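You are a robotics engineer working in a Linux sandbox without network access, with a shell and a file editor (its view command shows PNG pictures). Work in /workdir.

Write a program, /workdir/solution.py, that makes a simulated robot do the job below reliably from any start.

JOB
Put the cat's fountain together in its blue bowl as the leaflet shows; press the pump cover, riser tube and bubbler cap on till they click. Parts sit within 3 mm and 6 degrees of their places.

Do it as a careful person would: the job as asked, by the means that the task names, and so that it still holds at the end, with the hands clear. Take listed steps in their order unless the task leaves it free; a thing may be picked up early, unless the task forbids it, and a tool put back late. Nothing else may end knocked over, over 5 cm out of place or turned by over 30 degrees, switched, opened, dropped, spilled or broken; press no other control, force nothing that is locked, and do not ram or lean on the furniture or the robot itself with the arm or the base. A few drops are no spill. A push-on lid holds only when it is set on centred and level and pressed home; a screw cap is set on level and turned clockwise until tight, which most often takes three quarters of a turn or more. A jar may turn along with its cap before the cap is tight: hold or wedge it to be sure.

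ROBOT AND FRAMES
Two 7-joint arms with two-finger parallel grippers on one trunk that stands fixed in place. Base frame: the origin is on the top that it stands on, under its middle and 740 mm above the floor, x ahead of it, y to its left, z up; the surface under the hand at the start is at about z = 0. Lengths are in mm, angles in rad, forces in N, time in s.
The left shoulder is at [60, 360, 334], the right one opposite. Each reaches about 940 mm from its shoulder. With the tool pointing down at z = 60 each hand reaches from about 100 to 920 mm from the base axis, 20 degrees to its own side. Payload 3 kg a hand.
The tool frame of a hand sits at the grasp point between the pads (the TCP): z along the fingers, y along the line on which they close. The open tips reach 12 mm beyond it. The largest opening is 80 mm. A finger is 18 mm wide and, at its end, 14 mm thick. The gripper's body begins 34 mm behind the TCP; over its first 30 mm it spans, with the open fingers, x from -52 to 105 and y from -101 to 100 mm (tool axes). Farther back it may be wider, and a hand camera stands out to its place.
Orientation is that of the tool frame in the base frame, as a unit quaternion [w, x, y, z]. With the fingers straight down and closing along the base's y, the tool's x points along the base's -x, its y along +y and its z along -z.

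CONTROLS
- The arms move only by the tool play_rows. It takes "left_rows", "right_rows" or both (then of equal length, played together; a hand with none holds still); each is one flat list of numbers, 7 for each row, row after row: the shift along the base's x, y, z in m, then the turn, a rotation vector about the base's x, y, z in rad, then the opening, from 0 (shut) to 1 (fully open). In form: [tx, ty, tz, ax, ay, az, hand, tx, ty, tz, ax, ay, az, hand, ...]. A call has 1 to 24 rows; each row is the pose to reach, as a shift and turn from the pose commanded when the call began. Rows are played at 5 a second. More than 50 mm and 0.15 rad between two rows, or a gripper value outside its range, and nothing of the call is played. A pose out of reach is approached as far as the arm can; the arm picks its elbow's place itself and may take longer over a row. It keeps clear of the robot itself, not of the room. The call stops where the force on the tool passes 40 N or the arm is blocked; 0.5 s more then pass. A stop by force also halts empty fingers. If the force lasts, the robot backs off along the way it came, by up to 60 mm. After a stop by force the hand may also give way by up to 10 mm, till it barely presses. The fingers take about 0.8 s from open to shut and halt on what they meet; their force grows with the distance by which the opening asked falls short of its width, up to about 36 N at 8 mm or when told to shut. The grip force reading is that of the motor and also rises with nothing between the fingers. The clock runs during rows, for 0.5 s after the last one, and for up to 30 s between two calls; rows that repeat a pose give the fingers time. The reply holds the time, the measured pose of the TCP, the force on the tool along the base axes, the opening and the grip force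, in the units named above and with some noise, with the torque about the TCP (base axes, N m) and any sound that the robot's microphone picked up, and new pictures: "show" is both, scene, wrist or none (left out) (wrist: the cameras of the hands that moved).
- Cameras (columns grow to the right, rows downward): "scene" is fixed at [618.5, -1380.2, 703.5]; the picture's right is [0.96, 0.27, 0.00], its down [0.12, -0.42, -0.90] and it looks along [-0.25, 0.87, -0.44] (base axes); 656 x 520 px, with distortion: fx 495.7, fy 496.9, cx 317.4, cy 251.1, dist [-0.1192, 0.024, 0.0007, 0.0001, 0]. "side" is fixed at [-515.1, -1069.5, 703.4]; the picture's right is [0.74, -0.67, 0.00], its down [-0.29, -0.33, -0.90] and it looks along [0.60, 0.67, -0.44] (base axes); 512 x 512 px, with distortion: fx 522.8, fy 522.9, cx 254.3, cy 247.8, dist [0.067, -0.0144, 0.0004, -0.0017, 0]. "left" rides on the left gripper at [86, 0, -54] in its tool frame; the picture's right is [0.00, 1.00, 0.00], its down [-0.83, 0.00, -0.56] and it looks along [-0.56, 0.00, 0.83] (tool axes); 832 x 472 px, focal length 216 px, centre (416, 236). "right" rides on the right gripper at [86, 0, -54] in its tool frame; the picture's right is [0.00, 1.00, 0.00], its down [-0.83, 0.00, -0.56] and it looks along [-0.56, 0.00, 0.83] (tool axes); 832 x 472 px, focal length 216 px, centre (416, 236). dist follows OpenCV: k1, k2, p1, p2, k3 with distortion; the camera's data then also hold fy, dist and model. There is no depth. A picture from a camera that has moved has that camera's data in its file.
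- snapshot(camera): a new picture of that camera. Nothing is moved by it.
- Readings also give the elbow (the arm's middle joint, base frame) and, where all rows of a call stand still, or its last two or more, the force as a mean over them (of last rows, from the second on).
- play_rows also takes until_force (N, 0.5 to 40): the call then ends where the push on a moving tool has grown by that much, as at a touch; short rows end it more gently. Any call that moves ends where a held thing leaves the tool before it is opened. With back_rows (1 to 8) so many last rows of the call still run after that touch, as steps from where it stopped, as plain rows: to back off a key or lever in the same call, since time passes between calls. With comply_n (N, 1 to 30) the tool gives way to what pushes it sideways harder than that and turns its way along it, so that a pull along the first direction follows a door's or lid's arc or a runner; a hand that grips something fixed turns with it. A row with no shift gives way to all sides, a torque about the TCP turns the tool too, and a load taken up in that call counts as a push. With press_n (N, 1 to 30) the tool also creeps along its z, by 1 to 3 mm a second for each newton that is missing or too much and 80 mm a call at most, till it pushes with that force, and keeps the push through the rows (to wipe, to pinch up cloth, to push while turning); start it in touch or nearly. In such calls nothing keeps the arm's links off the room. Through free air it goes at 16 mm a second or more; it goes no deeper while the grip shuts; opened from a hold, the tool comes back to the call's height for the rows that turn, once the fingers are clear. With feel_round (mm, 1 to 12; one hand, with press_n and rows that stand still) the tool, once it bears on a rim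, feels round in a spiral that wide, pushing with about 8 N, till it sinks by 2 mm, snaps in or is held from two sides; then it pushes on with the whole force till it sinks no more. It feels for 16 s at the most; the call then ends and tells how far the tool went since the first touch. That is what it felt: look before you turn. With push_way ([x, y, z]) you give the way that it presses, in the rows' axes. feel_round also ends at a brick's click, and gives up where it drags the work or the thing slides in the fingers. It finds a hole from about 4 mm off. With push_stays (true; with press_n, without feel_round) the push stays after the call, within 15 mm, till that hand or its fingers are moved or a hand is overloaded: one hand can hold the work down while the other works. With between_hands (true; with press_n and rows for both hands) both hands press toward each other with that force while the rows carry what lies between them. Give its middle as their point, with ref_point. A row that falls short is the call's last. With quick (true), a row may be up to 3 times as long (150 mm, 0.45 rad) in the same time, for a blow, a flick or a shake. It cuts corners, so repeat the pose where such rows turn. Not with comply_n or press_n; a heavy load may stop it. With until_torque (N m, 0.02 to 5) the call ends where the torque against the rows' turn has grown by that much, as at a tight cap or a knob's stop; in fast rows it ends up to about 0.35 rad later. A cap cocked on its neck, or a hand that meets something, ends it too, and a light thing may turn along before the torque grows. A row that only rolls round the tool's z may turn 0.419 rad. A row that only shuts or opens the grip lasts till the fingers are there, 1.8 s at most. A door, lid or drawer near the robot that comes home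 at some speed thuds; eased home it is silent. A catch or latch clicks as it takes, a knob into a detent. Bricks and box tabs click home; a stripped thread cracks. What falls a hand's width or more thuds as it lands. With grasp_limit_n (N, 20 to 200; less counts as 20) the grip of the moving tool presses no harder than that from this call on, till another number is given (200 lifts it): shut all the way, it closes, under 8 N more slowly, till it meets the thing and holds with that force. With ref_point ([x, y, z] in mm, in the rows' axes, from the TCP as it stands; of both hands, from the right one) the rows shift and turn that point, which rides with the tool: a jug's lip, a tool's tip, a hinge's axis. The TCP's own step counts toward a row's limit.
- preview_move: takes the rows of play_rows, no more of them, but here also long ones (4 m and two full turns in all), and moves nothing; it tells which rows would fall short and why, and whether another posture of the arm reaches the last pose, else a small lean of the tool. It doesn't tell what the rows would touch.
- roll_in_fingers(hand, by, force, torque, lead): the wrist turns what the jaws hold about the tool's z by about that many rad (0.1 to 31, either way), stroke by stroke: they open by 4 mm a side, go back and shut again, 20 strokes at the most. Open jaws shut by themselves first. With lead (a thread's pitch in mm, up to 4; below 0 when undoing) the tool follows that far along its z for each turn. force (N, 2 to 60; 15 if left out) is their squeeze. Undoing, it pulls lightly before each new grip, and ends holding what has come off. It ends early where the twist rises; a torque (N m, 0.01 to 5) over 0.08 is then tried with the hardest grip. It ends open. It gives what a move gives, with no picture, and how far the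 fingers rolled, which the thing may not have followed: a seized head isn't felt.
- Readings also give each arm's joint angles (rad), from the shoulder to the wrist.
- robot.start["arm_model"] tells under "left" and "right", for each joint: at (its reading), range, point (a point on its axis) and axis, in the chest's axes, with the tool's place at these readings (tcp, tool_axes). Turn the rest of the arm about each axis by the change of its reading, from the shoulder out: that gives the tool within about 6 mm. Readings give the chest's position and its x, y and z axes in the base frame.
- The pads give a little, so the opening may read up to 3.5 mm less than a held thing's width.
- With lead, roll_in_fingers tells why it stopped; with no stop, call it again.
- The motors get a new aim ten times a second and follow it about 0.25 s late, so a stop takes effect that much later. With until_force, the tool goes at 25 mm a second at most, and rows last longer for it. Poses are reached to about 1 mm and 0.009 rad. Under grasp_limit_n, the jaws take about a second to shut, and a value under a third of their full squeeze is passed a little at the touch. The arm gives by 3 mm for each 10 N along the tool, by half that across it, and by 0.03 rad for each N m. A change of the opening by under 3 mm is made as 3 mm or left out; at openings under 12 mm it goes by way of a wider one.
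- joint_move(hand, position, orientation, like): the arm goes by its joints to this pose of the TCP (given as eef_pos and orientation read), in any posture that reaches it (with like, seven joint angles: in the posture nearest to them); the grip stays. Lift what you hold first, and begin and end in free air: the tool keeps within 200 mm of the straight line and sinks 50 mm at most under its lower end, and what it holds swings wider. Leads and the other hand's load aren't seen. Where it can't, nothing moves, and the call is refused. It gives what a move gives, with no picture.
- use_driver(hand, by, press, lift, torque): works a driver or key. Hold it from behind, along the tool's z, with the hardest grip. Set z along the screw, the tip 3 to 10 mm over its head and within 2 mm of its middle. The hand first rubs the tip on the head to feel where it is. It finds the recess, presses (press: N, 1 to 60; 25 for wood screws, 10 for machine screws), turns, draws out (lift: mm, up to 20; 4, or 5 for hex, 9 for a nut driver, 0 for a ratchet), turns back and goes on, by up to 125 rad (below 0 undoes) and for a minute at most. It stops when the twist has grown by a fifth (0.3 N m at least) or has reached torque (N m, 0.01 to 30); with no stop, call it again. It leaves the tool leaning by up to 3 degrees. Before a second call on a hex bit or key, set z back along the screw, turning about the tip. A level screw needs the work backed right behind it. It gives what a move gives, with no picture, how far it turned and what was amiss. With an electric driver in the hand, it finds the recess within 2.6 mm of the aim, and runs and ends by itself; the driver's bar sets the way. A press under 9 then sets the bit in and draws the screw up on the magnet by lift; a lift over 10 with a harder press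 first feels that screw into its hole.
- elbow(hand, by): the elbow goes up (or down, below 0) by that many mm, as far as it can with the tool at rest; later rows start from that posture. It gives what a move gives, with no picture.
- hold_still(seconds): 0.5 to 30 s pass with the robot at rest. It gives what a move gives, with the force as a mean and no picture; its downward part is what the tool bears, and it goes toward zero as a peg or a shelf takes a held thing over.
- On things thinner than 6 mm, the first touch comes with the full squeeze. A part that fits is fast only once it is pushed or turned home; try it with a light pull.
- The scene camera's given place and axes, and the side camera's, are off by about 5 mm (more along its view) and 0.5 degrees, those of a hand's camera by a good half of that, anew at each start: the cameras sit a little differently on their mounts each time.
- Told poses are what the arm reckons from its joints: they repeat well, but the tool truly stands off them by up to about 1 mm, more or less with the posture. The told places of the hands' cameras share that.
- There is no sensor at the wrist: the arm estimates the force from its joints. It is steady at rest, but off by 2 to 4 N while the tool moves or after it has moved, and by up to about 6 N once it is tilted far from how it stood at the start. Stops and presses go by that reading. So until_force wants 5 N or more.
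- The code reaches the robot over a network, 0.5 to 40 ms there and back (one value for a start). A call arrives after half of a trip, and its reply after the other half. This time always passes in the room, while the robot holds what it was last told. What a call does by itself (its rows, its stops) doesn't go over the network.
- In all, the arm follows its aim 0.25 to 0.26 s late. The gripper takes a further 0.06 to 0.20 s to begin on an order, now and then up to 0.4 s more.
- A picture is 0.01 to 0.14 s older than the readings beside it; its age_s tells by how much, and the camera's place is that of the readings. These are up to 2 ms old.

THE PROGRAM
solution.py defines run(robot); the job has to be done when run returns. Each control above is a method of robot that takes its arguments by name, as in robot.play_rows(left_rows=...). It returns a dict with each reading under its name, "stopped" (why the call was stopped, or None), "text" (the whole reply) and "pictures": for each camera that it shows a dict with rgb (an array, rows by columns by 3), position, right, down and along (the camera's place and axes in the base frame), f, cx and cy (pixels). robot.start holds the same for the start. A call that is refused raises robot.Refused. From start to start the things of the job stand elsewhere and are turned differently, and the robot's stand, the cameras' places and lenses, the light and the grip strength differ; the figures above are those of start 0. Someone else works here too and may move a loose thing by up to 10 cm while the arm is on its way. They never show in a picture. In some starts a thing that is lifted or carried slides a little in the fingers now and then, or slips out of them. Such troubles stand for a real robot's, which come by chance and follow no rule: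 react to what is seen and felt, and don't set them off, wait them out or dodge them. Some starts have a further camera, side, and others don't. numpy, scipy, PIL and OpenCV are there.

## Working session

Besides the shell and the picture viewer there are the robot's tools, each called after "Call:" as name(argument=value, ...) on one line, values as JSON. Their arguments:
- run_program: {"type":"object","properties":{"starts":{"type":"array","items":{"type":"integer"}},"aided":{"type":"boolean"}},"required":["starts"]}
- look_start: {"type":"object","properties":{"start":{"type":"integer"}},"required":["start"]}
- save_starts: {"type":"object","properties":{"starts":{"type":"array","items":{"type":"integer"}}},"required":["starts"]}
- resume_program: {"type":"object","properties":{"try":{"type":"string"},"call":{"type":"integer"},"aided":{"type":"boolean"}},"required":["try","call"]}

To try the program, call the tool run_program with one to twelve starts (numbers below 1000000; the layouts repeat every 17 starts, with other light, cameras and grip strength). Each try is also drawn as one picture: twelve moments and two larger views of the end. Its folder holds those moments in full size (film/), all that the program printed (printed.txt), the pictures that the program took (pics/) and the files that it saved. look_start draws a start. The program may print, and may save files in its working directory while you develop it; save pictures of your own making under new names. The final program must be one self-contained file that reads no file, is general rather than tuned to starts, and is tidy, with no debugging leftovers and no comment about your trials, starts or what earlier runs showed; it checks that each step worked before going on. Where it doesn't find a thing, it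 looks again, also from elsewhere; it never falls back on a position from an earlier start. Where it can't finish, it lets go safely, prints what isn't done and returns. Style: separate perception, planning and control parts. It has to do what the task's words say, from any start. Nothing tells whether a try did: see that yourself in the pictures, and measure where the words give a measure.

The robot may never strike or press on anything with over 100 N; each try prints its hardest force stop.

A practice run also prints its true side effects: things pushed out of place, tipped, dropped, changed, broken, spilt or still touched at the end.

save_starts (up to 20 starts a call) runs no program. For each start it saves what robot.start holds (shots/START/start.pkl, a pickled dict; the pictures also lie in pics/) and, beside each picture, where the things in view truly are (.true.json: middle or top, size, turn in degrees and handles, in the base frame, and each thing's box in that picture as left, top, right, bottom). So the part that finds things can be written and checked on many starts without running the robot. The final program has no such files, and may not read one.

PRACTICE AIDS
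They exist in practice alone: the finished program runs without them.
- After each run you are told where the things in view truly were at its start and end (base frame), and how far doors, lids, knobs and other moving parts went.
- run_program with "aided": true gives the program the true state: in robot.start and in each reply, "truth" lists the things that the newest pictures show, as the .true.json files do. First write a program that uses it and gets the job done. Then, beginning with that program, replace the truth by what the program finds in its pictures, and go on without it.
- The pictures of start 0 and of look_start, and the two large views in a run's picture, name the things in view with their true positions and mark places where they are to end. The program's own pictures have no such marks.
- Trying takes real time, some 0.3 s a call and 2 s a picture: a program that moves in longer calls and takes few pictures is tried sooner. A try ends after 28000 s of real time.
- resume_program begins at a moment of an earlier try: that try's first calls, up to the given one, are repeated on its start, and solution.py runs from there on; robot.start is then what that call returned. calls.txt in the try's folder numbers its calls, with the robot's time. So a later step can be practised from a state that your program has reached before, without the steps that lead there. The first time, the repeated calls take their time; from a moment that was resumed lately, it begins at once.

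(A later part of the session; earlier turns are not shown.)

```bash
cd /workdir && cat src/a_head.py src/b_shape.py src/c1_view.py src/c2_fit.py
```

```text
"""Assemble the cat fountain in its bowl, in the order of the leaflet.

The right arm does the work and sees with its hand camera.  The file has five parts:
the catalogue of parts, perception, planning, control, and the job that ties them together.
Lengths are in mm, angles in rad and forces in N, in the base frame unless said otherwise.
"""
import re
from dataclasses import dataclass, field, replace

import cv2
import numpy as np
from scipy.optimize import least_squares
from scipy.sparse.csgraph import dijkstra
from scipy.spatial.transform import Rotation

UP = np.array([0.0, 0.0, 1.0])


class Trouble(Exception):
    """A step did not go as it should."""


def turn_about(axis, angle):
    """Rotation matrices about x, y or z (axis 0, 1, 2) for an angle or an array of angles."""
    angle = np.asarray(angle, float)
    i, j = (axis + 1) % 3, (axis + 2) % 3
    matrix = np.zeros(angle.shape + (3, 3))
    matrix[..., axis, axis] = 1.0
    matrix[..., i, i] = matrix[..., j, j] = np.cos(angle)
    matrix[..., j, i] = np.sin(angle)
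    matrix[..., i, j] = -np.sin(angle)
    return matrix


def unit(vectors):
    return vectors / np.maximum(np.linalg.norm(vectors, axis=-1, keepdims=True), 1e-9)


def box_edges(low, high, spacing):
    """Points along the edges of a box."""
    ticks = [np.linspace(a, b, int((b - a) / spacing) + 2) for a, b in zip(low, high)]
    points = np.stack(np.meshgrid(*ticks), -1).reshape(-1, 3)
    on_face = np.isclose(points, low) | np.isclose(points, high)
    return points[on_face.sum(1) >= 2]


@dataclass(frozen=True, eq=False)
class Pose:
    """A frame: its origin, and its axes as the columns of a matrix."""
    at: np.ndarray
    axes: np.ndarray = field(default_factory=lambda: np.eye(3))

    def to_outer(self, points):
        return np.asarray(points, float) @ self.axes.T + self.at

    def to_inner(self, points):
        return (np.asarray(points, float) - self.at) @ self.axes

    def carrying(self, inner):
        """The outer pose of a frame that is given in this one."""
        return Pose(self.to_outer(inner.at), self.axes @ inner.axes)

    def inverse(self):
        return Pose(-self.at @ self.axes, self.axes.T)

    def shifted(self, shift):
        return Pose(self.at + shift, self.axes)

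    def moved(self, shift, turn):
        """Shifted, and turned about its own origin by a rotation vector, in outer axes."""
        return Pose(self.at + shift, Rotation.from_rotvec(turn).as_matrix() @ self.axes)

    def step_to(self, other):
        """The shift and the rotation vector that lead to another pose."""
        return other.at - self.at, Rotation.from_matrix(other.axes @ self.axes.T).as_rotvec()

    def line_to(self, other, spacing):
        """Poses along the straight way to another pose, without this one."""
        shift, turn = self.step_to(other)
        count = int(max(np.linalg.norm(shift) / spacing, np.linalg.norm(turn) / 0.12)) + 1
        return [self.moved(shift * k / count, turn * k / count) for k in range(1, count + 1)]


def tool_axes(heading, lean=0.0, roll=0.0):
    """Axes of a tool that points down, with its camera looking along the heading.

    A positive lean swings the fingers towards the heading and lowers the camera;
    the roll then raises one end of the gripper's body.
    """
    return turn_about(2, heading) @ turn_about(1, np.pi - lean) @ turn_about(0, roll)


def heading_of(axes):
    """The heading of a tool, as tool_axes takes it."""
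    return np.arctan2(-axes[0, 1], axes[1, 1])


def upright(at, heading=0.0):
    return Pose(np.array(at, float), turn_about(2, heading))


# ======================================================================================
# The parts
# ======================================================================================

class Shape:
    """A solid of revolution, given by the (radius, height) corners of its section."""
    CELL = 0.25
    period = 0.0

    def __init__(self, *corners):
        self.corners = np.array(corners, float)
        self.radius, self.height = self.corners.max(axis=0)
        cells = np.round(self.corners / self.CELL).astype(np.int32) + (0, 1)
        section = cv2.fillPoly(np.zeros(cells.max(axis=0)[::-1] + 2, np.uint8), [cells], 1)
        self.section = cv2.erode(section, np.ones((3, 3))) > 0

    def contains(self, points):
        rows, columns = self.section.shape
        out = np.hypot(points[..., 0], points[..., 1]) / self.CELL + 0.5
        up = points[..., 2] / self.CELL + 1.5
        return self.section[np.clip(up, 0, rows - 1).astype(int), np.minimum(out, columns - 1).astype(int)]

    def edges(self, eye, spacing):
        """Points on the creases and on the contour as seen from the eye, and their tangents."""
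        points, tangents = [], []
        for (r, z), (next_r, next_z) in zip(self.corners, np.roll(self.corners, -1, axis=0)):
            if r == 0:
                continue
            angles = np.linspace(0, 2 * np.pi, int(np.clip(6.3 * r / spacing, 8, 120)), endpoint=False)
            points.append(turn_about(2, angles) @ (r, 0, z))
            tangents.append(turn_about(2, angles)[:, :, 1])
            count = int(abs(next_z - z) / spacing)
            if count == 0:
                continue
            side = np.array([next_r - r, 0, next_z - z])
            cosine = (r + (eye[2] - z) * side[0] / side[2]) / max(np.hypot(*eye[:2]), 1e-6)
            if abs(cosine) < 1:
                line = (r, 0, z) + side * (np.arange(count)[:, None] + 0.5) / count
                for turn in turn_about(2, np.arctan2(eye[1], eye[0]) + np.arccos(cosine) * np.array([1, -1])):
                    points.append(line @ turn.T)
                    tangents.append(np.tile(turn @ unit(side), (count, 1)))
        return np.vstack(points), np.vstack(tangents)


class Block:
    """A box between two corners."""

    def __init__(self, low, high):
        self.low, self.high = np.array(low, float), np.array(high, float)

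    def contains(self, points):
        return ((points > self.low + 0.2) & (points < self.high - 0.2)).all(-1)

    def edges(self, eye, spacing):
        points = box_edges(self.low, self.high, spacing)
        along = ~(np.isclose(points, self.low) | np.isclose(points, self.high))
        return points[along.any(1)], along[along.any(1)].astype(float)


class Compound:
    """A round body with features that repeat about its axis."""

    def __init__(self, body, repeats, features):
        self.radius, self.height, self.period = body.radius, body.height, 2 * np.pi / repeats
        self.members = [(body, Pose(np.zeros(3)))] + [
            (shape, Pose(turn @ at, turn)) for shape, at in features
            for turn in turn_about(2, self.period * np.arange(repeats))]

    def contains(self, points):
        return np.any([shape.contains(pose.to_inner(points)) for shape, pose in self.members], axis=0)

    def edges(self, eye, spacing):
        found = [(pose, *shape.edges(pose.to_inner(eye), spacing)) for shape, pose in self.members]
        return (np.vstack([pose.to_outer(points) for pose, points, _ in found]),
                np.vstack([tangents @ pose.axes.T for pose, _, tangents in found]))


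def ring(inner, outer, bottom, top):
    return Shape((inner, bottom), (outer, bottom), (outer, top), (inner, top))


BOWL = Shape((0, 0), (86, 0), (92, 10), (92, 57.6), (90.4, 60), (88.4, 60), (86.8, 58.8), (86.8, 36.2),
             (77.8, 36.2), (77.8, 6.2), (19.5, 6.2), (19.5, 12.2), (17.3, 12.2), (16.4, 11), (16.4, 6.2), (0, 6.2))
STAND = Shape((0, 0), (19, 0), (19, 4), (9, 4), (9, 11), (6.3, 11), (6.3, 4), (0, 4))
WELL = ring(20.3, 23.6, 3.7, 10)
WELL_OFFSET = 55.0


@dataclass(frozen=True, eq=False)
class Part:
    """A part: its shape, how it is held, and where it ends in the bowl."""
    name: str
    shape: Shape
    bulk: tuple           # (radius, top) of the cylinders that cover it
    width: float          # between the pads
    tips: float           # height of the fingers' lowest point over its foot
    entry: float          # height of its foot over the table where the fit begins
    seat: float           # height of its foot over the table when it is home
    leans: tuple = (0, -10, 10)
    squeeze: float = 40.0
    clicks: bool = False
    rest: float = 0.0     # height of its foot over the table as it waits


MOTOR = Part("pump motor",
             Shape((0, 0), (15, 0), (16, 1), (16, 18), (12.6, 18), (12.6, 21), (11.5, 22), (6.6, 22), (5.5, 20.8),
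                   (5.5, 5.5), (0, 5.5)),
             bulk=((16, 22),), width=32, tips=11, entry=12, seat=6, leans=(0,))
IMPELLER = Part("impeller",
                Compound(Shape((0, 0), (5, 0), (5, 16.6), (9.5, 16.6), (9.5, 17.6), (2.5, 17.6), (2.5, 27), (0, 27)),
                         6, [(Block((2.4, -0.6, 17.6), (9.5, 0.6, 27)), (0, 0, 0))]),
                bulk=((9.5, 27),), width=18.5, tips=19.5, entry=28, seat=11.5, rest=4)
COVER = Part("pump cover",
             Shape((13, 0), (16, 0), (16, 18), (15, 19), (6, 19), (6, 28), (5, 29), (3.9, 29), (3.9, 17), (13, 17)),
             bulk=((16, 19), (6, 29)), width=32, tips=5, entry=28, seat=24, clicks=True, leans=(0,))
FOAM = Part("foam sleeve", ring(20, 27.5, 0, 26),
            bulk=((27.5, 26),), width=55, tips=13, entry=12, seat=6, squeeze=20)
RISER = Part("riser tube",
             Shape((6, 0), (9, 0), (9, 62), (6.3, 62.4), (6.3, 69), (5.3, 70), (3.7, 70), (3.7, 10)),
             bulk=((9, 70),), width=18, tips=33, entry=53, seat=43, clicks=True, leans=(0,))
HOLDER = Part("filter holder", 
              Compound(Shape((17.4, 0), (86.5, 0), (86.5, 3.8), (21.1, 3.8), (21.1, 22), (17.4, 22)),
                       2, [(WELL, (WELL_OFFSET, 0, 0))]),
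              bulk=((86.5, 10), (21, 22)), width=42, tips=11.5, entry=60, seat=36, leans=(-47, -52))
CARTRIDGE = Part("charcoal cartridge", Shape((0, 0), (19, 0), (20, 1), (20, 14.6), (17.3, 16), (0, 16)),
                 bulk=((20, 16),), width=40, tips=8.8, entry=46, seat=40)
DISC = Part("drinking disc", Shape((9.4, 0), (17, 0), (17, 3), (84, 3), (81, 6), (14, 6), (14, 22), (9.4, 22)),
            bulk=((84, 6), (14, 22)), width=28, tips=16, entry=105, seat=55)
CUP = Part("spout cup",
           Shape((9.4, 0), (14.4, 0), (27, 17.3), (27, 28), (12, 22.6), (12, 28), (9.4, 28)),
           bulk=((27, 28),), width=54, tips=12, entry=105, seat=77)
CAP = Part("bubbler cap", Shape((6.5, 0), (12, 0), (12, 12.3), (8, 16), (0, 16), (0, 10), (6.5, 10)),
           bulk=((12, 16),), width=24, tips=2.5, entry=113, seat=105, clicks=True, leans=(0,))
STEPS = [MOTOR, IMPELLER, COVER, FOAM, RISER, HOLDER, CARTRIDGE, CARTRIDGE, DISC, CUP, CAP]


# ======================================================================================
# Perception
# ======================================================================================

def sample(image, pixels):
    """Values of an image at an array of (column, row) places."""
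    flat = pixels.reshape(-1, 2).astype(np.float32)
    padded = np.vstack([flat, np.zeros((-len(flat) % 1000, 2), np.float32)]).reshape(-1, 1000, 2)
    values = cv2.remap(image, padded, None, cv2.INTER_CUBIC, borderMode=cv2.BORDER_REPLICATE)
    return values.reshape(-1, image.shape[2])[:len(flat)].reshape(pixels.shape[:-1] + (-1,))


class View:
    """One picture of a hand camera, with the state of the hand that took it."""
    LAST_FREE_ROW = 412

    def __init__(self, picture, tool, opening, mount):
        axes = np.column_stack([picture["right"], picture["down"], picture["along"]])
        self.told = Pose(np.array(picture["position"], float), Rotation.from_matrix(axes).as_matrix())
        self.camera = self.told.carrying(mount)
        self.tool, self.opening = tool, opening
        self.focal, self.centre = picture["f"], np.array([picture["cx"], picture["cy"]]) - 0.5
        self.rgb = picture["rgb"].astype(np.float32)
        self.light = self.rgb ** 2
        smooth = cv2.GaussianBlur(self.rgb, (0, 0), 0.7)
        across, down = cv2.Sobel(smooth, -1, 1, 0) / 8, cv2.Sobel(smooth, -1, 0, 1) / 8
        energy = (across ** 2 + down ** 2).sum(-1)
        doubled_angle = ((across + 1j * down) ** 2).sum(-1)
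        self.edge_field = (doubled_angle / (energy + 0.6 * cv2.blur(energy, (5, 5)) + 6)).astype(np.complex64)

    def pixels(self, points_in_camera):
        return points_in_camera[..., :2] / np.maximum(points_in_camera[..., 2:], 1) * self.focal + self.centre

    def project(self, points):
        return self.pixels(self.camera.to_inner(points))

    def in_frame(self, pixels):
        return ((pixels > 3) & (pixels < (self.rgb.shape[1] - 4, self.LAST_FREE_ROW))).all(-1)

    def in_sight(self, points, things):
        """Which points are in the picture, hidden neither by the fingers nor by the things."""
        seen = self.in_frame(self.project(points))
        rays = unit(points[seen] - self.camera.at)[:, None]
        ranges = np.linalg.norm(points[seen] - self.camera.at, axis=1)[:, None]
        inside = self.tool.to_inner(self.camera.at + rays * np.minimum(np.arange(50, 140, 3), ranges)[..., None])
        inside[..., 1] = np.abs(inside[..., 1]) - self.opening / 2
        hidden = np.any([((inside > np.subtract(low, 1.5)) & (inside < np.add(high, 1.5))).all(-1).any(1)
                         for low, high in FINGER_BOXES], axis=0)
        for shape, pose in things:
            size = np.hypot(shape.radius, shape.height / 2)
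            middle = np.linalg.norm(pose.to_outer((0, 0, shape.height / 2)) - self.camera.at)
            steps = np.minimum(np.arange(max(middle - size, 0), middle + size, 1.0), ranges - 0.3)
            hidden |= shape.contains(pose.to_inner(self.camera.at + rays * steps[..., None])).any(1)
        seen[seen] = ~hidden
        return seen

    def edges_of(self, shape, pose, others=(), spacing=3.0):
        """The visible edge points of a shape, some pixels apart, and their tangents; in its frame."""
        eye = pose.to_inner(self.camera.at)
        points, tangents = shape.edges(eye, spacing * np.linalg.norm(eye) / self.focal)
        seen = self.in_sight(pose.to_outer(points), [(shape, pose), *others])
        return points[seen], tangents[seen]

    def normals(self, points, tangents):
        """The pixels of edge points, and the direction across the edge there."""
        pixels = self.project(points)
        along = unit(self.project(points + 0.1 * tangents) - pixels)
        return pixels, along[:, ::-1] * (1, -1)

    def edge_match(self, pixels, normals):
        """How well the picture has edges at these pixels, across these normals: from -1 to 1."""
        columns = np.clip(pixels[..., 0] + 0.5, 0, self.rgb.shape[1] - 1).astype(int)
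        rows = np.clip(pixels[..., 1] + 0.5, 0, self.rgb.shape[0] - 1).astype(int)
        return (self.edge_field[rows, columns] * (normals @ (1, -1j)) ** 2).real

    def nearest_edges(self, pixels, normals, reach):
        """How far along each normal the likeliest edge lies, and how distinct it is (0 to 1)."""
        offsets = np.arange(-reach - 1, reach + 1.01, 0.25)
        line = pixels[:, None] + normals[:, None] * offsets[:, None]
        light = sum(sample(self.light, line + k * normals[:, None, ::-1] * (1, -1)) for k in (-1, 0, 1)) / 3
        level = np.sqrt(np.maximum(light, 1)).mean(axis=1, keepdims=True)
        contrast = np.linalg.norm((light[:, 4:] - light[:, :-4]) / (2 * level + 10), axis=-1)
        before, peak, after = contrast[:, :-2], contrast[:, 1:-1], contrast[:, 2:]
        offsets = offsets[3:-3]
        merit = peak * ((peak > before) & (peak >= after)) * np.exp(-(offsets / reach) ** 2)
        best = np.arange(len(pixels)), merit.argmax(1)
        nudge = (after - before)[best] / np.maximum(2 * (2 * peak - before - after)[best], 1e-6)
        distinct = peak[best] ** 2 / (peak[best] ** 2 + 50) * (merit[best] > 0)
        return offsets[best[1]] + 0.25 * np.clip(nudge, -1, 1), distinct


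@dataclass(frozen=True, eq=False)
class Sighting:
    """A shape fitted to a picture: its pose, and the share of its edges that the picture bears out."""
    pose: Pose
    support: float
    count: int


def nudged(pose, change):
    """A pose after a shift (mm) and a turn (hundredths of a rad) in its own axes."""
    return pose.carrying(Pose(change[:3], Rotation.from_rotvec(change[3:] / 100).as_matrix()))


def search(view, shape, pose, spans, others, axes):
    """The best edge match among the shifts of a pose along the given axes: (match, pose)."""
    points, tangents = view.edges_of(shape, pose, others, spacing=4.0)
    if len(points) < 8:
        return -1.0, pose
    every = len(points) // 250 + 1
    points, tangents = pose.to_outer(points[::every]), tangents[::every] @ pose.axes.T
    step = 1.3 * np.median(np.linalg.norm(points - view.camera.at, axis=1)) / view.focal
    step = max(step, (np.prod([2 * span for span in spans if span]) / 6000) ** (1 / max(np.count_nonzero(spans), 1)))
    ticks = [step * np.arange(-int(span / step), int(span / step) + 1) for span in spans]
    shifts = np.stack(np.meshgrid(*ticks), -1).reshape(-1, 3) @ axes.T
    moved = view.camera.to_inner(points).astype(np.float32) + (shifts @ view.camera.axes).astype(np.float32)[:, None]
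    match = view.edge_match(view.pixels(moved), view.normals(points, tangents)[1]).mean(axis=1)
    return float(match.max()), pose.shifted(shifts[match.argmax()])


def settle(views, shape, place, spread, others=(), reaches=(3.0, 2.0, 1.5)):
    """Fit numbers so that the edges of a shape lie on those in the pictures.

    place(numbers, view) gives the poses of the camera and of the shape.  The numbers start at
    zero, with the given spread.  Returns them, the share of edge points that fit, and their count.
    """
    numbers, stiffness = np.zeros(len(spread)), np.diag(np.maximum(spread, 1e-3) ** -2.0)
    for reach in reaches:
        slopes, offsets, weights = [], [], []
        for view in views:
            view.camera, pose = place(numbers, view)
            points, tangents = view.edges_of(shape, pose, others, spacing=2.0)
            if len(points) < 8:
                return numbers, 0.0, 0
            pixels, normals = view.normals(pose.to_outer(points), tangents @ pose.axes.T)
            offset, distinct = view.nearest_edges(pixels, normals, reach)
            tries = [place(numbers + step, view) for step in 0.01 * np.eye(len(spread))]
            moved = np.array([view.pixels(camera.to_inner(pose.to_outer(points))) for camera, pose in tries])
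            slopes.append(((moved - pixels) * normals).sum(-1).T / 0.01)
            offsets.append(offset)
            weights.append(distinct)
        slopes, offsets, weights = map(np.concatenate, (slopes, offsets, weights))
        change = np.zeros(len(spread))
        for _ in range(6):
            trust = weights / (1 + (4 * (slopes @ change - offsets) / reach) ** 2)
            change = np.linalg.solve(slopes.T @ (slopes * trust[:, None]) + stiffness,
                                     slopes.T @ (trust * offsets) - stiffness @ numbers)
        numbers = numbers + change
    return numbers, float(np.mean(weights * (np.abs(slopes @ change - offsets) < 0.7))), len(weights)


def sight(view, shape, guess, spans, spread, others=(), any_turn=False):
    """Search round a guessed pose, then fit it closely; spread covers three shifts and two tilts."""
    turns = np.arange(0, shape.period, 3 / shape.radius + 0.03) if any_turn and shape.period else [0.0]
    tries = [guess.carrying(upright((0, 0, 0), turn)) for turn in turns]
    pose = max((search(view, shape, pose, spans, others, guess.axes) for pose in tries), key=lambda found: found[0])[1]
    frame, turn = Pose(pose.at, guess.axes), Pose(np.zeros(3), guess.axes.T @ pose.axes)
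    change, support, count = settle([view], shape, lambda x, _: (view.camera, nudged(frame, x).carrying(turn)),
                                    np.r_[spread, 10 if shape.period else 0], others)
    return Sighting(nudged(frame, change).carrying(turn), support, count)


def calibrate(views, bowl):
    """The camera's true pose in its told one, and the bowl's place, from several views of the bowl."""
    loosely = [sight(view, BOWL, bowl, (9, 9, 6), (3, 3, 3, 2, 2)).pose for view in views]
    marks = np.array([(0, 0, 6), (0, 0, 60)])
    spread = np.array([3, 3, 4, 0.6, 0.6, 0.6, 10, 10])

    def place(numbers, view):
        return nudged(view.told, numbers[:6]), bowl.shifted(np.r_[numbers[6:], 0])

    def misfit(numbers):
        gaps = [camera.to_inner(pose.to_outer(marks)) - view.camera.to_inner(seen.to_outer(marks))
                for view, seen in zip(views, loosely) for camera, pose in [place(numbers, view)]]
        return np.r_[np.ravel(gaps) / 0.4, numbers / spread]

    rough = least_squares(misfit, np.zeros(8), loss="soft_l1").x
    fine, support, _ = settle(views, BOWL, lambda x, view: place(rough + x, view), spread / 5)
    return nudged(Pose(np.zeros(3)), (rough + fine)[:6]), Sighting(place(rough + fine, views[0])[1], support, 0)
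```

```bash
cd /workdir && cat src/d_plan.py src/e_control.py
```

```text
# ======================================================================================
# Planning
# ======================================================================================

class Kinematics:
    """Closed-form kinematics of one arm; its posture is left free by sampling the last joint."""
    UPPER_ARM = np.array([82.5, 0.0, 316.0])
    FOREARM = np.array([-82.5, 0.0, 384.0])
    WRIST_TO_TCP = np.array([-88.0, 0.0, 207.0])

    def __init__(self, model, chest):
        self.shoulder = np.add(model["point"][0], chest)
        self.low, self.high = np.array(model["range"]).T
        self.signs = np.ones(7)
        self.signs[::2] = np.sign(model["axis"][0][2])

    def links(self, joints):
        """Axes and origin of the seven links, for an array of postures."""
        angles = np.asarray(joints, float) * self.signs
        axes = [turn_about(2, angles[..., 0])]
        for k in range(1, 7):
            axes.append(axes[-1] @ turn_about(1 if k % 2 else 2, angles[..., k]))
        elbow = self.shoulder + axes[2] @ self.UPPER_ARM
        wrist = elbow + axes[3] @ self.FOREARM
        shoulder = np.broadcast_to(self.shoulder, elbow.shape)
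        tcp = wrist + axes[5] @ self.WRIST_TO_TCP
        return list(zip(axes, [shoulder, shoulder, elbow, elbow, wrist, wrist, tcp]))

    def tool(self, joints):
        axes, at = self.links(joints)[-1]
        return Pose(at, axes)

    def room_in_joints(self, joints):
        return np.minimum(joints - self.low, self.high - joints).min(axis=-1)

    def postures(self, pose, samples=160):
        """Postures within the joint ranges that bring the tool to a pose."""
        q7 = np.linspace(self.low[6], self.high[6], samples) * self.signs[6]
        wrist_axes = pose.axes @ turn_about(2, -q7)
        to_shoulder = self.shoulder - pose.at + wrist_axes @ self.WRIST_TO_TCP
        seen = np.einsum("nji,nj->ni", wrist_axes, to_shoulder)
        upper, fore = np.linalg.norm(self.UPPER_ARM), np.linalg.norm(self.FOREARM)
        kink = np.arctan2(*self.UPPER_ARM[::2]) - np.arctan2(*self.FOREARM[::2])
        found = []
        with np.errstate(invalid="ignore"):
            q4 = kink + np.arccos(((seen ** 2).sum(1) - upper ** 2 - fore ** 2) / (2 * upper * fore))
            wanted = -(turn_about(1, -q4) @ self.UPPER_ARM + self.FOREARM)
            spread = np.arccos(wanted[:, 2] / np.hypot(seen[:, 0], seen[:, 2]))
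            for wrist_side in (1, -1):
                q6 = np.arctan2(-seen[:, 0], seen[:, 2]) + wrist_side * spread
                q6 = (q6 + np.pi / 2) % (2 * np.pi) - np.pi / 2
                bent = np.einsum("nij,nj->ni", turn_about(1, q6), seen)
                q5 = np.angle(np.exp(1j * (np.arctan2(wanted[:, 1], wanted[:, 0])
                                           - np.arctan2(bent[:, 1], bent[:, 0]))))
                arm = wrist_axes @ turn_about(1, -q6) @ turn_about(2, -q5) @ turn_about(1, -q4)
                for side in (1, -1):
                    q1 = np.arctan2(side * arm[:, 1, 2], side * arm[:, 0, 2])
                    q2 = side * np.arccos(arm[:, 2, 2])
                    q3 = np.arctan2(side * arm[:, 2, 1], -side * arm[:, 2, 0])
                    found.append(np.c_[q1, q2, q3, q4, q5, q6, q7] * self.signs)
        found = np.vstack(found)
        return found[self.room_in_joints(found) > 0]


FINGER_TIP = 11.0
FULL_OPENING = 80.0
HAND_POINTS = np.vstack([
    box_edges((-19, -102, -115), (19, 102, -36), 10),
    np.linspace((0, -102, -36), (0, 102, -36), 15),
    box_edges((-53, -16, -85), (-28, 16, -46), 13),
    box_edges((-13, -13, -13), (13, 13, 13), 15) @ turn_about(1, 0.593) + (93, 0, -66),
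    np.linspace((30, 0, -90), (78, 0, -66), 5),
])
FINGER_BOXES = [((-9, 0, -6), (9, 14, FINGER_TIP)), ((-9, 8, -14), (9, 20, -6)),
                ((-10, 11, -36), (10, 26, -14))]
FINGER_POINTS = np.vstack([box_edges(low, high, 12) for low, high in FINGER_BOXES])

# Balls that cover the arm: link, centre in the link's frame, radius.
ARM_BALLS = np.array([
    (0, 0, 0, -160, 62), (0, 0, -10, -110, 62), (0, 0, -45, -60, 60), (0, 0, -72, 0, 64),
    (1, 0, 72, 0, 64), (1, 0, 45, 60, 60), (1, 0, 10, 110, 60), (1, 0, 0, 170, 60),
    (2, -82, 0, -100, 56), (2, -55, 30, -50, 56), (2, 0, 55, 0, 58),
    (3, 0, -55, 0, 58), (3, -55, -30, 55, 56), (3, -82, 0, 100, 56),
    (4, 0, 0, -230, 57), (4, 0, 30, -190, 46), (4, 0, 75, -130, 36), (4, 0, 85, -70, 38),
    (4, 0, 80, 0, 54), (4, 0, 35, 0, 54),
    (5, 0, -5, 0, 54), (5, -45, 0, 0, 54), (5, -88, 0, -30, 52), (5, -88, 0, 20, 50),
    (6, 0, 0, -140, 50), (6, 0, -70, -132, 28)], float)


def hand_points(opening):
    """Points on the gripper, in the tool frame."""
    finger = FINGER_POINTS + (0, opening / 2, 0)
    return np.vstack([HAND_POINTS, finger, finger * (1, -1, 1)])


def arm_balls(kinematics, joints):
    links = kinematics.links(joints)
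    return np.stack([links[int(link)][0] @ centre + links[int(link)][1]
                     for link, *centre, _ in ARM_BALLS], axis=-2)


def solid(x, y, radius, top, bottom=-100.0):
    """An upright cylinder, as a row of the obstacle table."""
    return x, y, -1000.0, radius, bottom, top


def gap_to_rings(points, rings):
    """Distance from each point to the nearest upright ring (x, y, inner, outer, bottom, top)."""
    x, y, inner, outer, bottom, top = np.asarray(rings, np.float32).T
    points = points.astype(np.float32)[..., None, :]
    out = np.hypot(points[..., 0] - x, points[..., 1] - y)
    across = np.maximum(inner - out, out - outer)
    upward = np.maximum(bottom - points[..., 2], points[..., 2] - top)
    gaps = np.hypot(np.maximum(across, 0), np.maximum(upward, 0))
    return (gaps + np.minimum(np.maximum(across, upward), 0)).min(axis=-1)


@dataclass
class Surroundings:
    """What an arm must keep clear of, and the shape that it has meanwhile."""
    rings: list
    leaflet_x: float
    other_arm: np.ndarray
    hand: np.ndarray
    travel_gap: float = 25.0


class Planner:
    """Postures and collision-free ways for one arm."""
    LEAFLET_HEIGHT = 270.0
    LEAFLET_NORMAL = np.array([-0.87, 0.0, 0.49])
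    MAST = [solid(0, 0, 60, 130), solid(-40, 0, 50, 400), solid(-100, 0, 50, 950)]

    def __init__(self, kinematics):
        self.kinematics = kinematics
        x, y, _ = kinematics.shoulder
        self.foot = [solid(x + 5.5, y + 6.2, 96.5, 161, 32), solid(x, y, 80, 40),
                     solid(x - 60, y, 100, 100)]
        self.random = np.random.default_rng(0)

    def _gap_to_room(self, points, around):
        leaflet = np.maximum((points - (around.leaflet_x, 0, 0)) @ self.LEAFLET_NORMAL,
                             points[..., 2] - self.LEAFLET_HEIGHT)
        things = gap_to_rings(points, around.rings + self.MAST)
        return np.minimum(np.minimum(things, leaflet), points[..., 2])

    def hand_gaps(self, poses, around):
        """For each tool pose, the hand's gap to the room and to the arm's foot."""
        points = np.stack([pose.to_outer(around.hand) for pose in poses])
        return self._gap_to_room(points, around).min(1), gap_to_rings(points, self.foot).min(1)

    def arm_gaps(self, joints, around):
        """For each posture, the gap of the links to all else, and of the hand to the upper arm."""
        balls, radii, link = arm_balls(self.kinematics, joints), ARM_BALLS[:, 4], ARM_BALLS[:, 0]
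        axes, at = self.kinematics.links(joints)[-1]
        hand = around.hand[::4] @ axes.transpose(0, 2, 1) + at[:, None]
        outer, wrist, root = link >= 2, link >= 5, link <= 1

        def between(points, sizes, centres, centre_sizes):
            spans = np.linalg.norm(points[:, :, None] - centres[..., None, :, :], axis=-1)
            return (spans - centre_sizes - np.reshape(sizes, (-1, 1))).min(axis=(1, 2))

        return np.min([
            (self._gap_to_room(balls[:, outer], around) - radii[outer]).min(1),
            (gap_to_rings(balls[:, outer], self.foot) - radii[outer]).min(1),
            between(balls[:, wrist], radii[wrist], balls[:, root], radii[root]) - 10,
            between(hand, 0, balls[:, root], radii[root]) - 10,
            between(balls[:, outer], radii[outer], around.other_arm, 110.0),
        ], axis=0)

    def gaps(self, joints, around):
        """For each posture, the smallest gap of all."""
        axes, at = self.kinematics.links(joints)[-1]
        points = around.hand @ axes.transpose(0, 2, 1) + at[:, None]
        return np.min([self._gap_to_room(points, around).min(1),
                       gap_to_rings(points, self.foot).min(1),
                       self.arm_gaps(joints, around)], axis=0)

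    def posture_for(self, poses, around, near):
        """The best posture at the first pose from which the arm can follow the others.

        Returns its merit and its joints, or None.
        """
        chain = [self.kinematics.postures(poses[0])]
        steady = np.ones(len(chain[0]), bool)
        for pose in poses[1:]:
            options = self.kinematics.postures(pose)
            if not len(options) or not len(chain[0]):
                return None
            change = np.linalg.norm(chain[-1][:, None] - options, axis=-1)
            steady &= change.min(1) < 0.8
            chain.append(options[change.argmin(1)])
        chain = np.stack(chain, 1)[steady]
        room = self.kinematics.room_in_joints(chain).min(1)
        merit = (100 * np.minimum(room, 0.25) - 10 * np.abs(chain[:, 0, 1])
                 - np.linalg.norm((chain[:, 0] - near) * (4, 4, 4, 4, 5, 4, 1), axis=1))
        best = [k for k in np.argsort(-merit)[:60:2] if room[k] > 0.02]
        if not best:
            return None
        gaps = self.arm_gaps(chain[best].reshape(-1, 7), around).reshape(len(best), -1).min(1)
        merit = np.where(gaps > 0, merit[best] + 0.7 * np.minimum(gaps, 30), -np.inf)
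        k = merit.argmax()
        return (merit[k], chain[best[k], 0]) if gaps[k] > 0 else None

    def best_path(self, paths, around, near, least_gap=1.5):
        """Among several paths of the tool, the best that is clear: (its index, the first posture)."""
        found = []
        for index, path in enumerate(paths):
            room, foot = (gaps.min() for gaps in self.hand_gaps(path, around))
            choice = room >= least_gap and foot >= 1.0 and self.posture_for(path, around, near)
            if choice:
                found.append((choice[0] + 1.5 * min(room, 15) + min(foot, 10), index, choice[1]))
        return max(found)[1:] if found else None

    def route(self, start, goal, around, level=False):
        """Postures to pass on a clear way between two postures, or None.

        With level, the tool keeps its lean and stays low, so that what it holds remains upright.
        """
        nodes = np.array([start, goal])
        ends = [self.kinematics.tool(joints) for joints in nodes]
        end_gaps = self.gaps(nodes, around)
        ceiling = max(pose.at[2] for pose in ends) + 80

        def clear(way):
            axes, at = self.kinematics.links(way)[-1]
            if level and (at[:, 2].max() > ceiling or (axes[:, 2] @ ends[0].axes[2]).min() < 0.9):
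                return False
            leeway = 40 * np.abs(way[:, None] - nodes[:2]).max(-1) + end_gaps - 2
            return (self.gaps(way, around) >= np.minimum(leeway.min(1), around.travel_gap)).all()

        verdicts = {}
        for _ in range(5):
            way = self._shortest_way(nodes, clear, verdicts)
            if way:
                return way
            more = [self._level_posture(start, goal, *ends) if level else self._any_posture(start, goal)
                    for _ in range(40)]
            nodes = np.vstack([nodes, *(joints for joints in more if joints is not None and clear(joints[None]))])
        return None

    def _any_posture(self, start, goal):
        joints = start + self.random.random() * (goal - start)
        joints += self.random.normal(size=7) * self.random.uniform(0.1, 0.7)
        return np.clip(joints, self.kinematics.low + 0.08, self.kinematics.high - 0.08)

    def _level_posture(self, start, goal, first, last):
        share = np.clip(self.random.uniform(-0.2, 1.2), 0, 1)
        between = start + share * (goal - start)
        at = first.at + share * (last.at - first.at)
        at[:2] += self.random.normal(size=2) * self.random.uniform(0, 70)
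        at[2] = self.random.uniform(at[2], max(first.at[2], last.at[2]) + 45)
        turn = heading_of(self.kinematics.tool(between).axes) - heading_of(first.axes) + 0.3 * self.random.normal()
        options = self.kinematics.postures(Pose(at, turn_about(2, turn) @ first.axes), 60)
        options = options[self.kinematics.room_in_joints(options) > 0.04]
        return options[np.linalg.norm(options - between, axis=1).argmin()] if len(options) else None

    def _shortest_way(self, nodes, clear, verdicts):
        """The shortest clear way from the first node to the second; steps are checked only as needed."""
        tools = self.kinematics.links(nodes)[-1][1]
        lengths = (0.3 + np.linalg.norm((nodes[:, None] - nodes) * (1, 1, 1, 1, 1, 1, 0.3), axis=-1) ** 1.3
                   + np.linalg.norm(tools[:, None] - tools, axis=-1) / 200)
        for _ in range(200):
            for step in (step for step, good in verdicts.items() if not good):
                lengths[step] = lengths[step[::-1]] = np.inf
            before, way = dijkstra(lengths, indices=1, return_predecessors=True)[1], [0]
            if before[0] < 0:
                return None
            while way[-1] != 1:
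                way.append(before[way[-1]])
            for step in zip(way, way[1:]):
                if step not in verdicts:
                    a, b = nodes[list(step)]
                    verdicts[step] = all(clear(np.linspace(a, b, count))
                                         for count in (5, int(np.abs(a - b).max() / 0.03) + 2))
                if not verdicts[step]:
                    break
            else:
                return list(nodes[way[1:]])
        return None


# ======================================================================================
# Control
# ======================================================================================

class Arm:
    """Moves one arm and keeps its latest readings."""

    def __init__(self, robot, side, readings):
        self.robot, self.side, self.readings = robot, side, readings
        self.kinematics = Kinematics(robot.start["arm_model"][side], robot.start["chest position"])
        self.opening = self.width

    def _reading(self, name):
        return np.array(self.readings[f"{self.side}_{name}"], float)

    @property
    def joints(self):
        return self._reading("joint angles")

    @property
    def width(self):
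        return float(self._reading("grip_width"))

    @property
    def force(self):
        return self._reading("force")

    @property
    def pose(self):
        turn = Rotation.from_quat(np.roll(self._reading("orientation"), -1))
        return Pose(self._reading("eef_pos"), turn.as_matrix())

    def _rows(self, poses):
        here, grip = self.pose, float(np.clip(self.opening / FULL_OPENING, 0, 1))
        rows = [np.r_[shift / 1000, turn, grip] for shift, turn in map(here.step_to, poses)]
        return {f"{self.side}_rows": np.concatenate(rows).tolist()}

    def _note(self, reply):
        self.readings.update(reply)
        return reply

    def play(self, poses, **options):
        """Lead the tool through poses, one row each."""
        return self._note(self.robot.play_rows(**self._rows(poses), **options))

    def can_follow(self, poses):
        """Whether the arm can follow these poses from its present posture."""
        return "fall short" not in self.robot.preview_move(**self._rows(poses))["text"]

    def move_straight(self, pose, spacing=20.0, **options):
        return self.play(self.pose.line_to(pose, spacing), **options)

    def move_joints(self, joints):
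        """Go straight in joint space, in pieces short enough to keep the way known."""
        start = self.joints
        pieces = int(np.abs(joints - start)[:6].max() / 1.0) + 1
        for posture in np.linspace(start, joints, pieces + 1)[1:]:
            pose = self.kinematics.tool(posture)
            turn = np.roll(Rotation.from_matrix(pose.axes).as_quat(), 1)
            reply = self._note(self.robot.joint_move(
                hand=self.side, position=pose.at.tolist(), orientation=turn.tolist(),
                like=posture.tolist()))
            if reply["stopped"]:
                raise Trouble(f"the {self.side} arm was stopped on its way: {reply['stopped']}")

    def set_opening(self, opening, **options):
        self.opening = opening
        return self.play([self.pose], **options)

    def snapshot(self):
        return self.robot.snapshot(camera=self.side)["pictures"][self.side]
```

```bash
cd /workdir && cat dev/x1.py dev/rec.py dev/core.py dev/lg.sh build.py
```

```text
HEADINGS=np.radians(np.arange(0,360,20))
class X:
    def __init__(s,robot):
        s.r=robot=Recorder(robot);rd=dict(robot.start);s.L,s.a=Arm(robot,'left',rd),Arm(robot,'right',rd);s.P=Planner(s.a.kinematics)
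        s.mount=Pose(np.zeros(3));s.done=[];T=robot.truth
        s.at={}
        for n,t in T.items():
            if 'size' in t: s.at[n]=np.r_[t['centre'][:2],t['foot_top_z'][0]]
        s.part={p.name:p for p in STEPS};s.part['c1']=s.part['c2']=CARTRIDGE
        s.bowl=upright(s.at['fountain bowl']);s.wells=[];s.qb=s.a.joints
    def look(s,tag):
        s.r.tag=tag;s.r.extra=dict(mount=m6(s.mount).tolist());return View(s.a.snapshot(),s.a.pose,s.a.width,s.mount)
    def around(s,opening,without=None,held=None):
        x,y,_=s.bowl.at;rings=[(x,y,86.8,92,-100,60),(x,y,77.8,92,-100,36),solid(x,y,80,6),solid(x,y,19.5,12),solid(*s.at['impeller stand'][:2],19,4),solid(*s.at['impeller stand'][:2],9,11)]
        for n,p in s.part.items():
            if n in s.at and n!=without: rings+=[solid(*s.at[n][:2],r,s.at[n][2]+h) for r,h in p.bulk]
        hand=hand_points(opening)
        if held:
            p,pose=held;hand=np.vstack([hand,pose.to_outer((turn_about(2,np.arange(16)*.39)@np.array([(r,0,z) for r,h in p.bulk for z in (0,h)]).T).transpose(0,2,1).reshape(-1,3))])
        return Surroundings(rings,500,arm_balls(s.L.kinematics,s.L.joints),hand)
    def go(s,q,ar,level=False):
        for i in range(4):
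            t=time.time();way=level and s.P.route(s.a.joints,q,replace(ar,travel_gap=10),True)
            if level and not way: s.r.note('no level way')
            way=way or s.P.route(s.a.joints,q,ar);s.r.note('route',way and len(way),round(time.time()-t,1))
            if not way: continue
            try:
                for w in way: s.a.move_joints(w)
                return
            except s.r.Refused: pass
        raise Trouble('no way')
    def stack(s): return [(BOWL,s.bowl)]+[(s.part[n].shape,upright(s.at[n])) for n in s.done]
    def start(s):
        PL=Planner(s.L.kinematics);ar=s.around(80);ar.other_arm=arm_balls(s.a.kinematics,s.a.joints)
        _,q=PL.best_path([[Pose(np.array([400,300,250.]),tool_axes(0))]],ar,s.L.joints)
        for w in PL.route(s.L.joints,q,ar): s.L.move_joints(w)
        V=[];ar=s.around(80);c=s.bowl.at;out=np.arctan2(c[1]+360,c[0]-60)+np.pi
        for d,off in ((0,0),(1.4,0),(-1.4,0),(0,-60)):
            h=out+d;k,q=s.P.best_path([[Pose(c+[off*np.cos(h),off*np.sin(h),90],tool_axes(h))]],ar,s.a.joints if V else np.array([0,0,0,2.8,2.7,-.3,0]))
            s.go(q,ar);V.append(s.look('cal'))
        s.mount,b=calibrate(V,s.bowl);s.bowl=b.pose;s.r.note('cal',m6(s.mount),b.pose.at,b.support);s.qb=s.a.joints
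    def install(s,n):
        p=s.part[n];a=s.a;note=s.r.note;note('=====',n)
        goal=s.bowl.at+[0,0,p.seat]
        if p is CARTRIDGE: goal=s.wells[n=='c2']*[1,1,0]+[0,0,p.seat]
        top=max([60]+[s.at[m][2]+s.part[m].shape.height for m in s.done if p is not CARTRIDGE])
        over=max(top+6 if p not in (MOTOR,IMPELLER,COVER,FOAM,RISER) else 66,p.entry+6)
        op=min(p.width+20,80);t0=time.time()
        for lean in p.leans:
            gh=p.tips+11*np.cos(np.radians(lean))+9*abs(np.sin(np.radians(lean)));g=Pose(np.array([0,0,gh]),tool_axes(0,np.radians(lean)))
            H=HEADINGS
            if p is CARTRIDGE: d=s.bowl.at-goal;H=np.arctan2(d[1],d[0])+np.radians([45,60,-45,-60,120,-120,135,-135])
            put=s.P.best_path([[upright(goal*[1,1,0]+[0,0,z],h).carrying(g) for z in np.linspace(over,p.seat,4)] for h in H],s.around(p.width+8,n),s.qb)
            if not put: note('no put',lean);continue
            hp=H[put[0]];G=HEADINGS if p is not HOLDER else hp+np.radians([25,205])
            rise=max(25,p.shape.height-p.tips+12)
            take=s.P.best_path([[upright(s.at[n]+[0,0,z],h).carrying(g) for z in (rise,0)] for h in G],s.around(op,n),put[1])
            if take: break
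            note('no take',lean)
        else: raise Trouble('no grasp')
        h=G[take[0]];note('lean',lean,'h',np.degrees([h,hp]),take[1],put[1],time.time()-t0)
        s.go(take[1],s.around(80));a.set_opening(op)
        v=s.look('pre_'+n.split()[-1]);tr=s.r.truth[n];k=sight(v,p.shape,upright(np.r_[tr['centre'][:2],p.rest],h),(6,6,0),(2,2,.2,0,0),[(STAND,upright(s.at['impeller stand']))],True);seen=k.pose;note('seen',k.pose.at,k.support,'truth',tr['centre'])
        if np.linalg.norm(k.pose.at-s.at[n])>8: s.at[n]=k.pose.at;return s.install(n)
        s.at[n]=k.pose.at*[1,1,0]+[0,0,p.rest];T=upright(s.at[n],h).carrying(g)
        a.move_straight(T.shifted((0,0,rise-8)));a.move_straight(T,8,until_force=10)
        a.set_opening(53 if p is FOAM else 0,grasp_limit_n=p.squeeze);note('grip',a.width,a.pose.at-T.at)
        def inhand(v,held,tag):
            G=v.tool.carrying(held);G=upright(G.at,heading_of(v.tool.axes)) if not p.shape.period else G;O=s.stack()+[(STAND,upright(s.at['impeller stand']))]
            k=sight(v,p.shape,G,(2,1,0),(2,2,.1,.1,.1),O,p is IMPELLER);r=v.tool.inverse().carrying(k.pose)
            k2=sight(v,p.shape,k.pose,(5,0,5),(2,2,3,1,3),O);r2=g.carrying(v.tool.inverse().carrying(k2.pose))
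            note(tag,g.carrying(r).at,round(k.support,2),k.count,'free',r2.at,tiltof(r2),round(k2.support,2));return r if k2.support<k.support+.12 else g.inverse().carrying(r2)
        v=s.look('grip_'+n.split()[-1]);held=inhand(v,v.tool.inverse().carrying(seen),'held0')
        a.move_straight(a.pose.shifted((0,0,rise)),12)
        s.go(put[1],s.around(p.width,n,(p,held)),True);s.qb=a.joints
        for z in (over,p.entry+8):
            v=s.look('over_'+n.split()[-1]);held=inhand(v,held,'held');st=s.stack();mine=[(p.shape,v.tool.carrying(held))]
            b=sight(v,BOWL,s.bowl,(6,6,0),(2,2,1,0,0),st[1:]+mine);sh=(b.pose.at-s.bowl.at)*[1,1,0];s.bowl=s.bowl.shifted(sh);goal=goal+sh;s.at.update({m:s.at[m]+sh for m in s.done});st=s.stack();note('bowl',b.pose.at,round(b.support,2),b.count);dz=b.pose.at[2];aim=b.pose.at
            m={IMPELLER:MOTOR,COVER:MOTOR,RISER:COVER,DISC:RISER,CUP:RISER,CAP:RISER}.get(p)
            if m or p is CARTRIDGE:
                sh,at=(m.shape,s.at[m.name]) if m else (WELL,goal*[1,1,0]+[0,0,36])
                k=sight(v,sh,upright(at+[0,0,dz]),(3,3,0),(2,2,.2,0,0),[x for x in st if x[0] is not sh]+mine);note('target',k.pose.at,round(k.support,2),k.count);aim=k.pose.at
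            nom=Pose(held.at,g.inverse().axes)
            T=lambda z:upright([aim[0],aim[1],z+dz],hp).carrying(nom.inverse())
            if z==over:
                if over<p.entry+12: break
                a.play([T(z) for z in np.linspace(over-2,p.entry+8,int((over-p.entry)/8)+1)],until_force=10)
        a.move_straight(T(p.entry+3));foot=lambda:a.pose.to_outer(held.at)-[aim[0],aim[1],dz];note('entry',foot())
        r=a.play([T(z) for z in np.linspace(p.entry+1.5,p.seat-1.5,min(24,int((p.entry-p.seat)/1.5)+3))],until_force=15);note('down',foot(),a.force)
        if p.clicks and 'snap' not in r['text']:
            for f in ((15,22,30) if p.clicks else (8,)):
                r=a.play([a.pose]*8,press_n=f,push_way=[0,0,-1],**({} if p.clicks else dict(feel_round=3)));note('press',f,foot(),a.force)
                if 'snap' in r['text']: break
        v=s.look('home_'+n.split()[-1]);held=inhand(v,held,'held');note('foot',foot(),s.r.truth[n])
        a.set_opening(p.width+8);a.move_straight(a.pose.shifted((0,0,min(p.shape.height-gh+28,146-a.pose.at[2]))),10)
        v=s.look('after_'+n.split()[-1]);k=sight(v,p.shape,upright([aim[0],aim[1],p.seat+dz]),(1.5,1.5,7),(1,1,2,1,1),s.stack(),True);note('after',k.pose.at-[0,0,dz],tiltof(k.pose),round(k.support,2),s.r.truth[n])
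        s.at[n]=np.r_[k.pose.at[:2],p.seat];s.done.append(n)
        if p is HOLDER: s.wells=[k.pose.to_outer((y,0,0)) for y in (55,-55)]
        up=a.pose.shifted((0,0,max(0,min(146,top+35)-a.pose.at[2])));a.move_straight(up)
        pickle.dump((m6(s.mount),s.bowl.at,s.at,s.done,s.wells,s.qb),open('state_%d.pkl'%len(s.done),'wb'));note('saved',len(s.done))
ORDER=[p.name for p in STEPS];ORDER[6:8]=['c1','c2']
def run(robot):
    x=X(robot)
    if RESUME:
        m,b,x.at,x.done,x.wells,x.qb=pickle.load(open(RESUME,'rb'));x.mount=nudged(Pose(np.zeros(3)),m);x.bowl=upright(b)
    else: x.start()
    for n in ORDER[len(x.done):UPTO]: x.install(n)
RESUME='/workdir/runs/012_start6/state_6.pkl';UPTO=11


# ---- development only: recorder ----
import pickle, time
np.set_printoptions(precision=2, suppress=True, linewidth=170)
class Recorder:
    def __init__(s, robot):
        s._r = robot; s.start = robot.start; s.Refused = robot.Refused; s.n = 0; s.state = {}; s.truth = {}; s.tag = ''; s.log = []; s.extra = {}
        s._upd(robot.start)
    def _upd(s, r):
        s.state.update({k: v for k, v in r.items() if k.startswith(('left_', 'right_', 'time'))})
        for t in r.get('truth', []):
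            if 'size' in t:
                n = t['name']
                if n == 'charcoal cartridge':
                    ks = [m for m in ('c1', 'c2') if m in s.truth]
                    d = [np.linalg.norm(np.subtract(s.truth[m]['centre'], t['centre'])) for m in ks]
                    n = 'c%d' % (len(ks) + 1) if len(ks) < 2 and min(d + [99]) > 20 else ks[int(np.argmin(d))]
                s.truth[n] = t
    def __getattr__(s, name):
        f = getattr(s._r, name)
        def call(**kw):
            s.n += 1
            try: r = f(**kw)
            except s.Refused as e:
                s.log.append((s.n, name, 'REFUSED %s' % e, np.round(kw.get('like', 0), 2))); s._flush(); raise
            s._upd(r)
            if name == 'snapshot':
                pic = r['pictures'][kw['camera']]
                nm = 's%03d_%s' % (s.n, s.tag or kw['camera'])
                cv2.imwrite(nm + '.png', pic['rgb'][:, :, ::-1])
                pickle.dump({**s.state, 'truth': r.get('truth'), 'cam': {k: v for k, v in pic.items() if k != 'rgb'}, 'hand': kw['camera'], **s.extra}, open(nm + '.pkl', 'wb'))
                s.log.append((s.n, name, nm))
            else:
                h = kw.get('hand') or ('left' if 'left_rows' in kw else 'right')
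                extra = [l for l in r['text'].split('\n') if not l.startswith(('left_', 'right_', 'chest', 'time', 'truth', 'right joints allow', 'head pan', 'stopped in', 'stops so', 'left joints allow'))]
                opts = {k: v for k, v in kw.items() if k not in ('left_rows', 'right_rows', 'hand', 'position', 'orientation', 'like')}
                st = s.state
                s.log.append((s.n, name, h[0], 't', st['time'], st[h + '_eef_pos'], 'q', np.round(st[h + '_joint angles'], 2).tolist(), 'F', st[h + '_force'], 'w', st[h + '_grip_width'], st[h + '_gripper_force'], opts or '', (r['stopped'] or '')[:90], extra or ''))
            s._flush()
            return r
        return call
    def _flush(s):
        with open('log.txt', 'a') as f:
            for l in s.log: print(*l, file=f)
        s.log = []

    def note(s, *a):
        s.log.append(('   #',) + a); s._flush()
def m6(p): return np.r_[p.at, 100 * Rotation.from_matrix(p.axes).as_rotvec()]
def tiltof(p): return np.degrees(p.axes[:2, 2])
import glob,pickle,time,sys
sys.path.insert(0,"/workdir")
for _f in sorted(glob.glob('/workdir/src/*.py')): exec(compile(open(_f).read(),_f,'exec'))
np.set_printoptions(precision=2,suppress=True,linewidth=170)
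def mountp(m): return Pose(np.array(m[:3],float),Rotation.from_rotvec(np.array(m[3:6])/100).as_matrix())
def m6(p): return np.r_[p.at,100*Rotation.from_matrix(p.axes).as_rotvec()]
def view(f,mount=None):
    f=f[:-4];d=pickle.load(open(f+'.pkl','rb'));c=d['cam'];c['rgb']=cv2.imread(f+'.png')[:,:,::-1].copy();h=d.get('hand','right')
    v=View(c,Pose(np.array(d[h+'_eef_pos']),Rotation.from_quat(np.roll(d[h+'_orientation'],-1)).as_matrix()),d[h+'_grip_width'],mount or d.get('mount') and mountp(d['mount']) or Pose(np.zeros(3)));v.d=d;v.name=f;return v
def zoom(v,target,span,draws=(),n=380,gam=1):
    a=np.asarray(target,float)-v.camera.at;D=np.linalg.norm(a);a/=D
    r=unit(np.cross(a,[0,0,1.]));cam=Pose(v.camera.at,np.c_[r,np.cross(a,r),a]);f=n*D/span
    x,y=np.meshgrid(np.arange(n)-n/2+.5,np.arange(n)-n/2+.5)
    im=sample(v.rgb,v.project(cam.to_outer(np.stack([x,y,0*x+f],-1))));im=(255*(np.clip(im,0,255)/255.)**gam).astype(np.uint8)
    for k,(sh,p) in enumerate(draws):
        P=cam.to_inner(p.to_outer(v.edges_of(sh,p,[d for j,d in enumerate(draws) if j!=k],spacing=span/50*v.focal/D)[0]))
        for u in P[:,:2]/P[:,2:]*f+n/2-.5: cv2.circle(im,tuple(np.int32(np.round(u))),1,[(255,0,0),(0,255,0),(255,255,0),(0,255,255),(255,0,255)][k%5],-1)
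    return im
def put(ims,k,out='/workdir/pics/a.png'):
    ims=[np.uint8(np.clip(i,0,255)) for i in ims]
    while len(ims)%k: ims.append(np.zeros_like(ims[0]))
    cv2.imwrite(out,np.vstack([np.hstack(ims[i:i+k]) for i in range(0,len(ims),k)])[:,:,::-1])
def tilt(p): return np.degrees(np.arccos(np.clip(p.axes[2,2],-1,1)))
#!/bin/bash
# short log: notes and calls with options
f=$(ls -d runs/$1*/ | head -1)log.txt
grep -v -e ' snapshot ' $f | grep -e '#' -e '{' -e REFUSED -e stopped | sed -E "s/ q \[[^]]*\]//; s/\{'name'.*'centre': (\[[^]]*\]).*'tilt': ([0-9.]+), 'foot_top_z': (\[[^]]*\]).*/T \1 tilt \2 \3/; s/play_rows r //; s/  +/ /g" | cut -c1-${2:-200}
import sys,glob
fs=sorted(glob.glob('src/*.py'))+sys.argv[1:]
open('solution.py','w').write(''.join(open(f).read() for f in fs))
```

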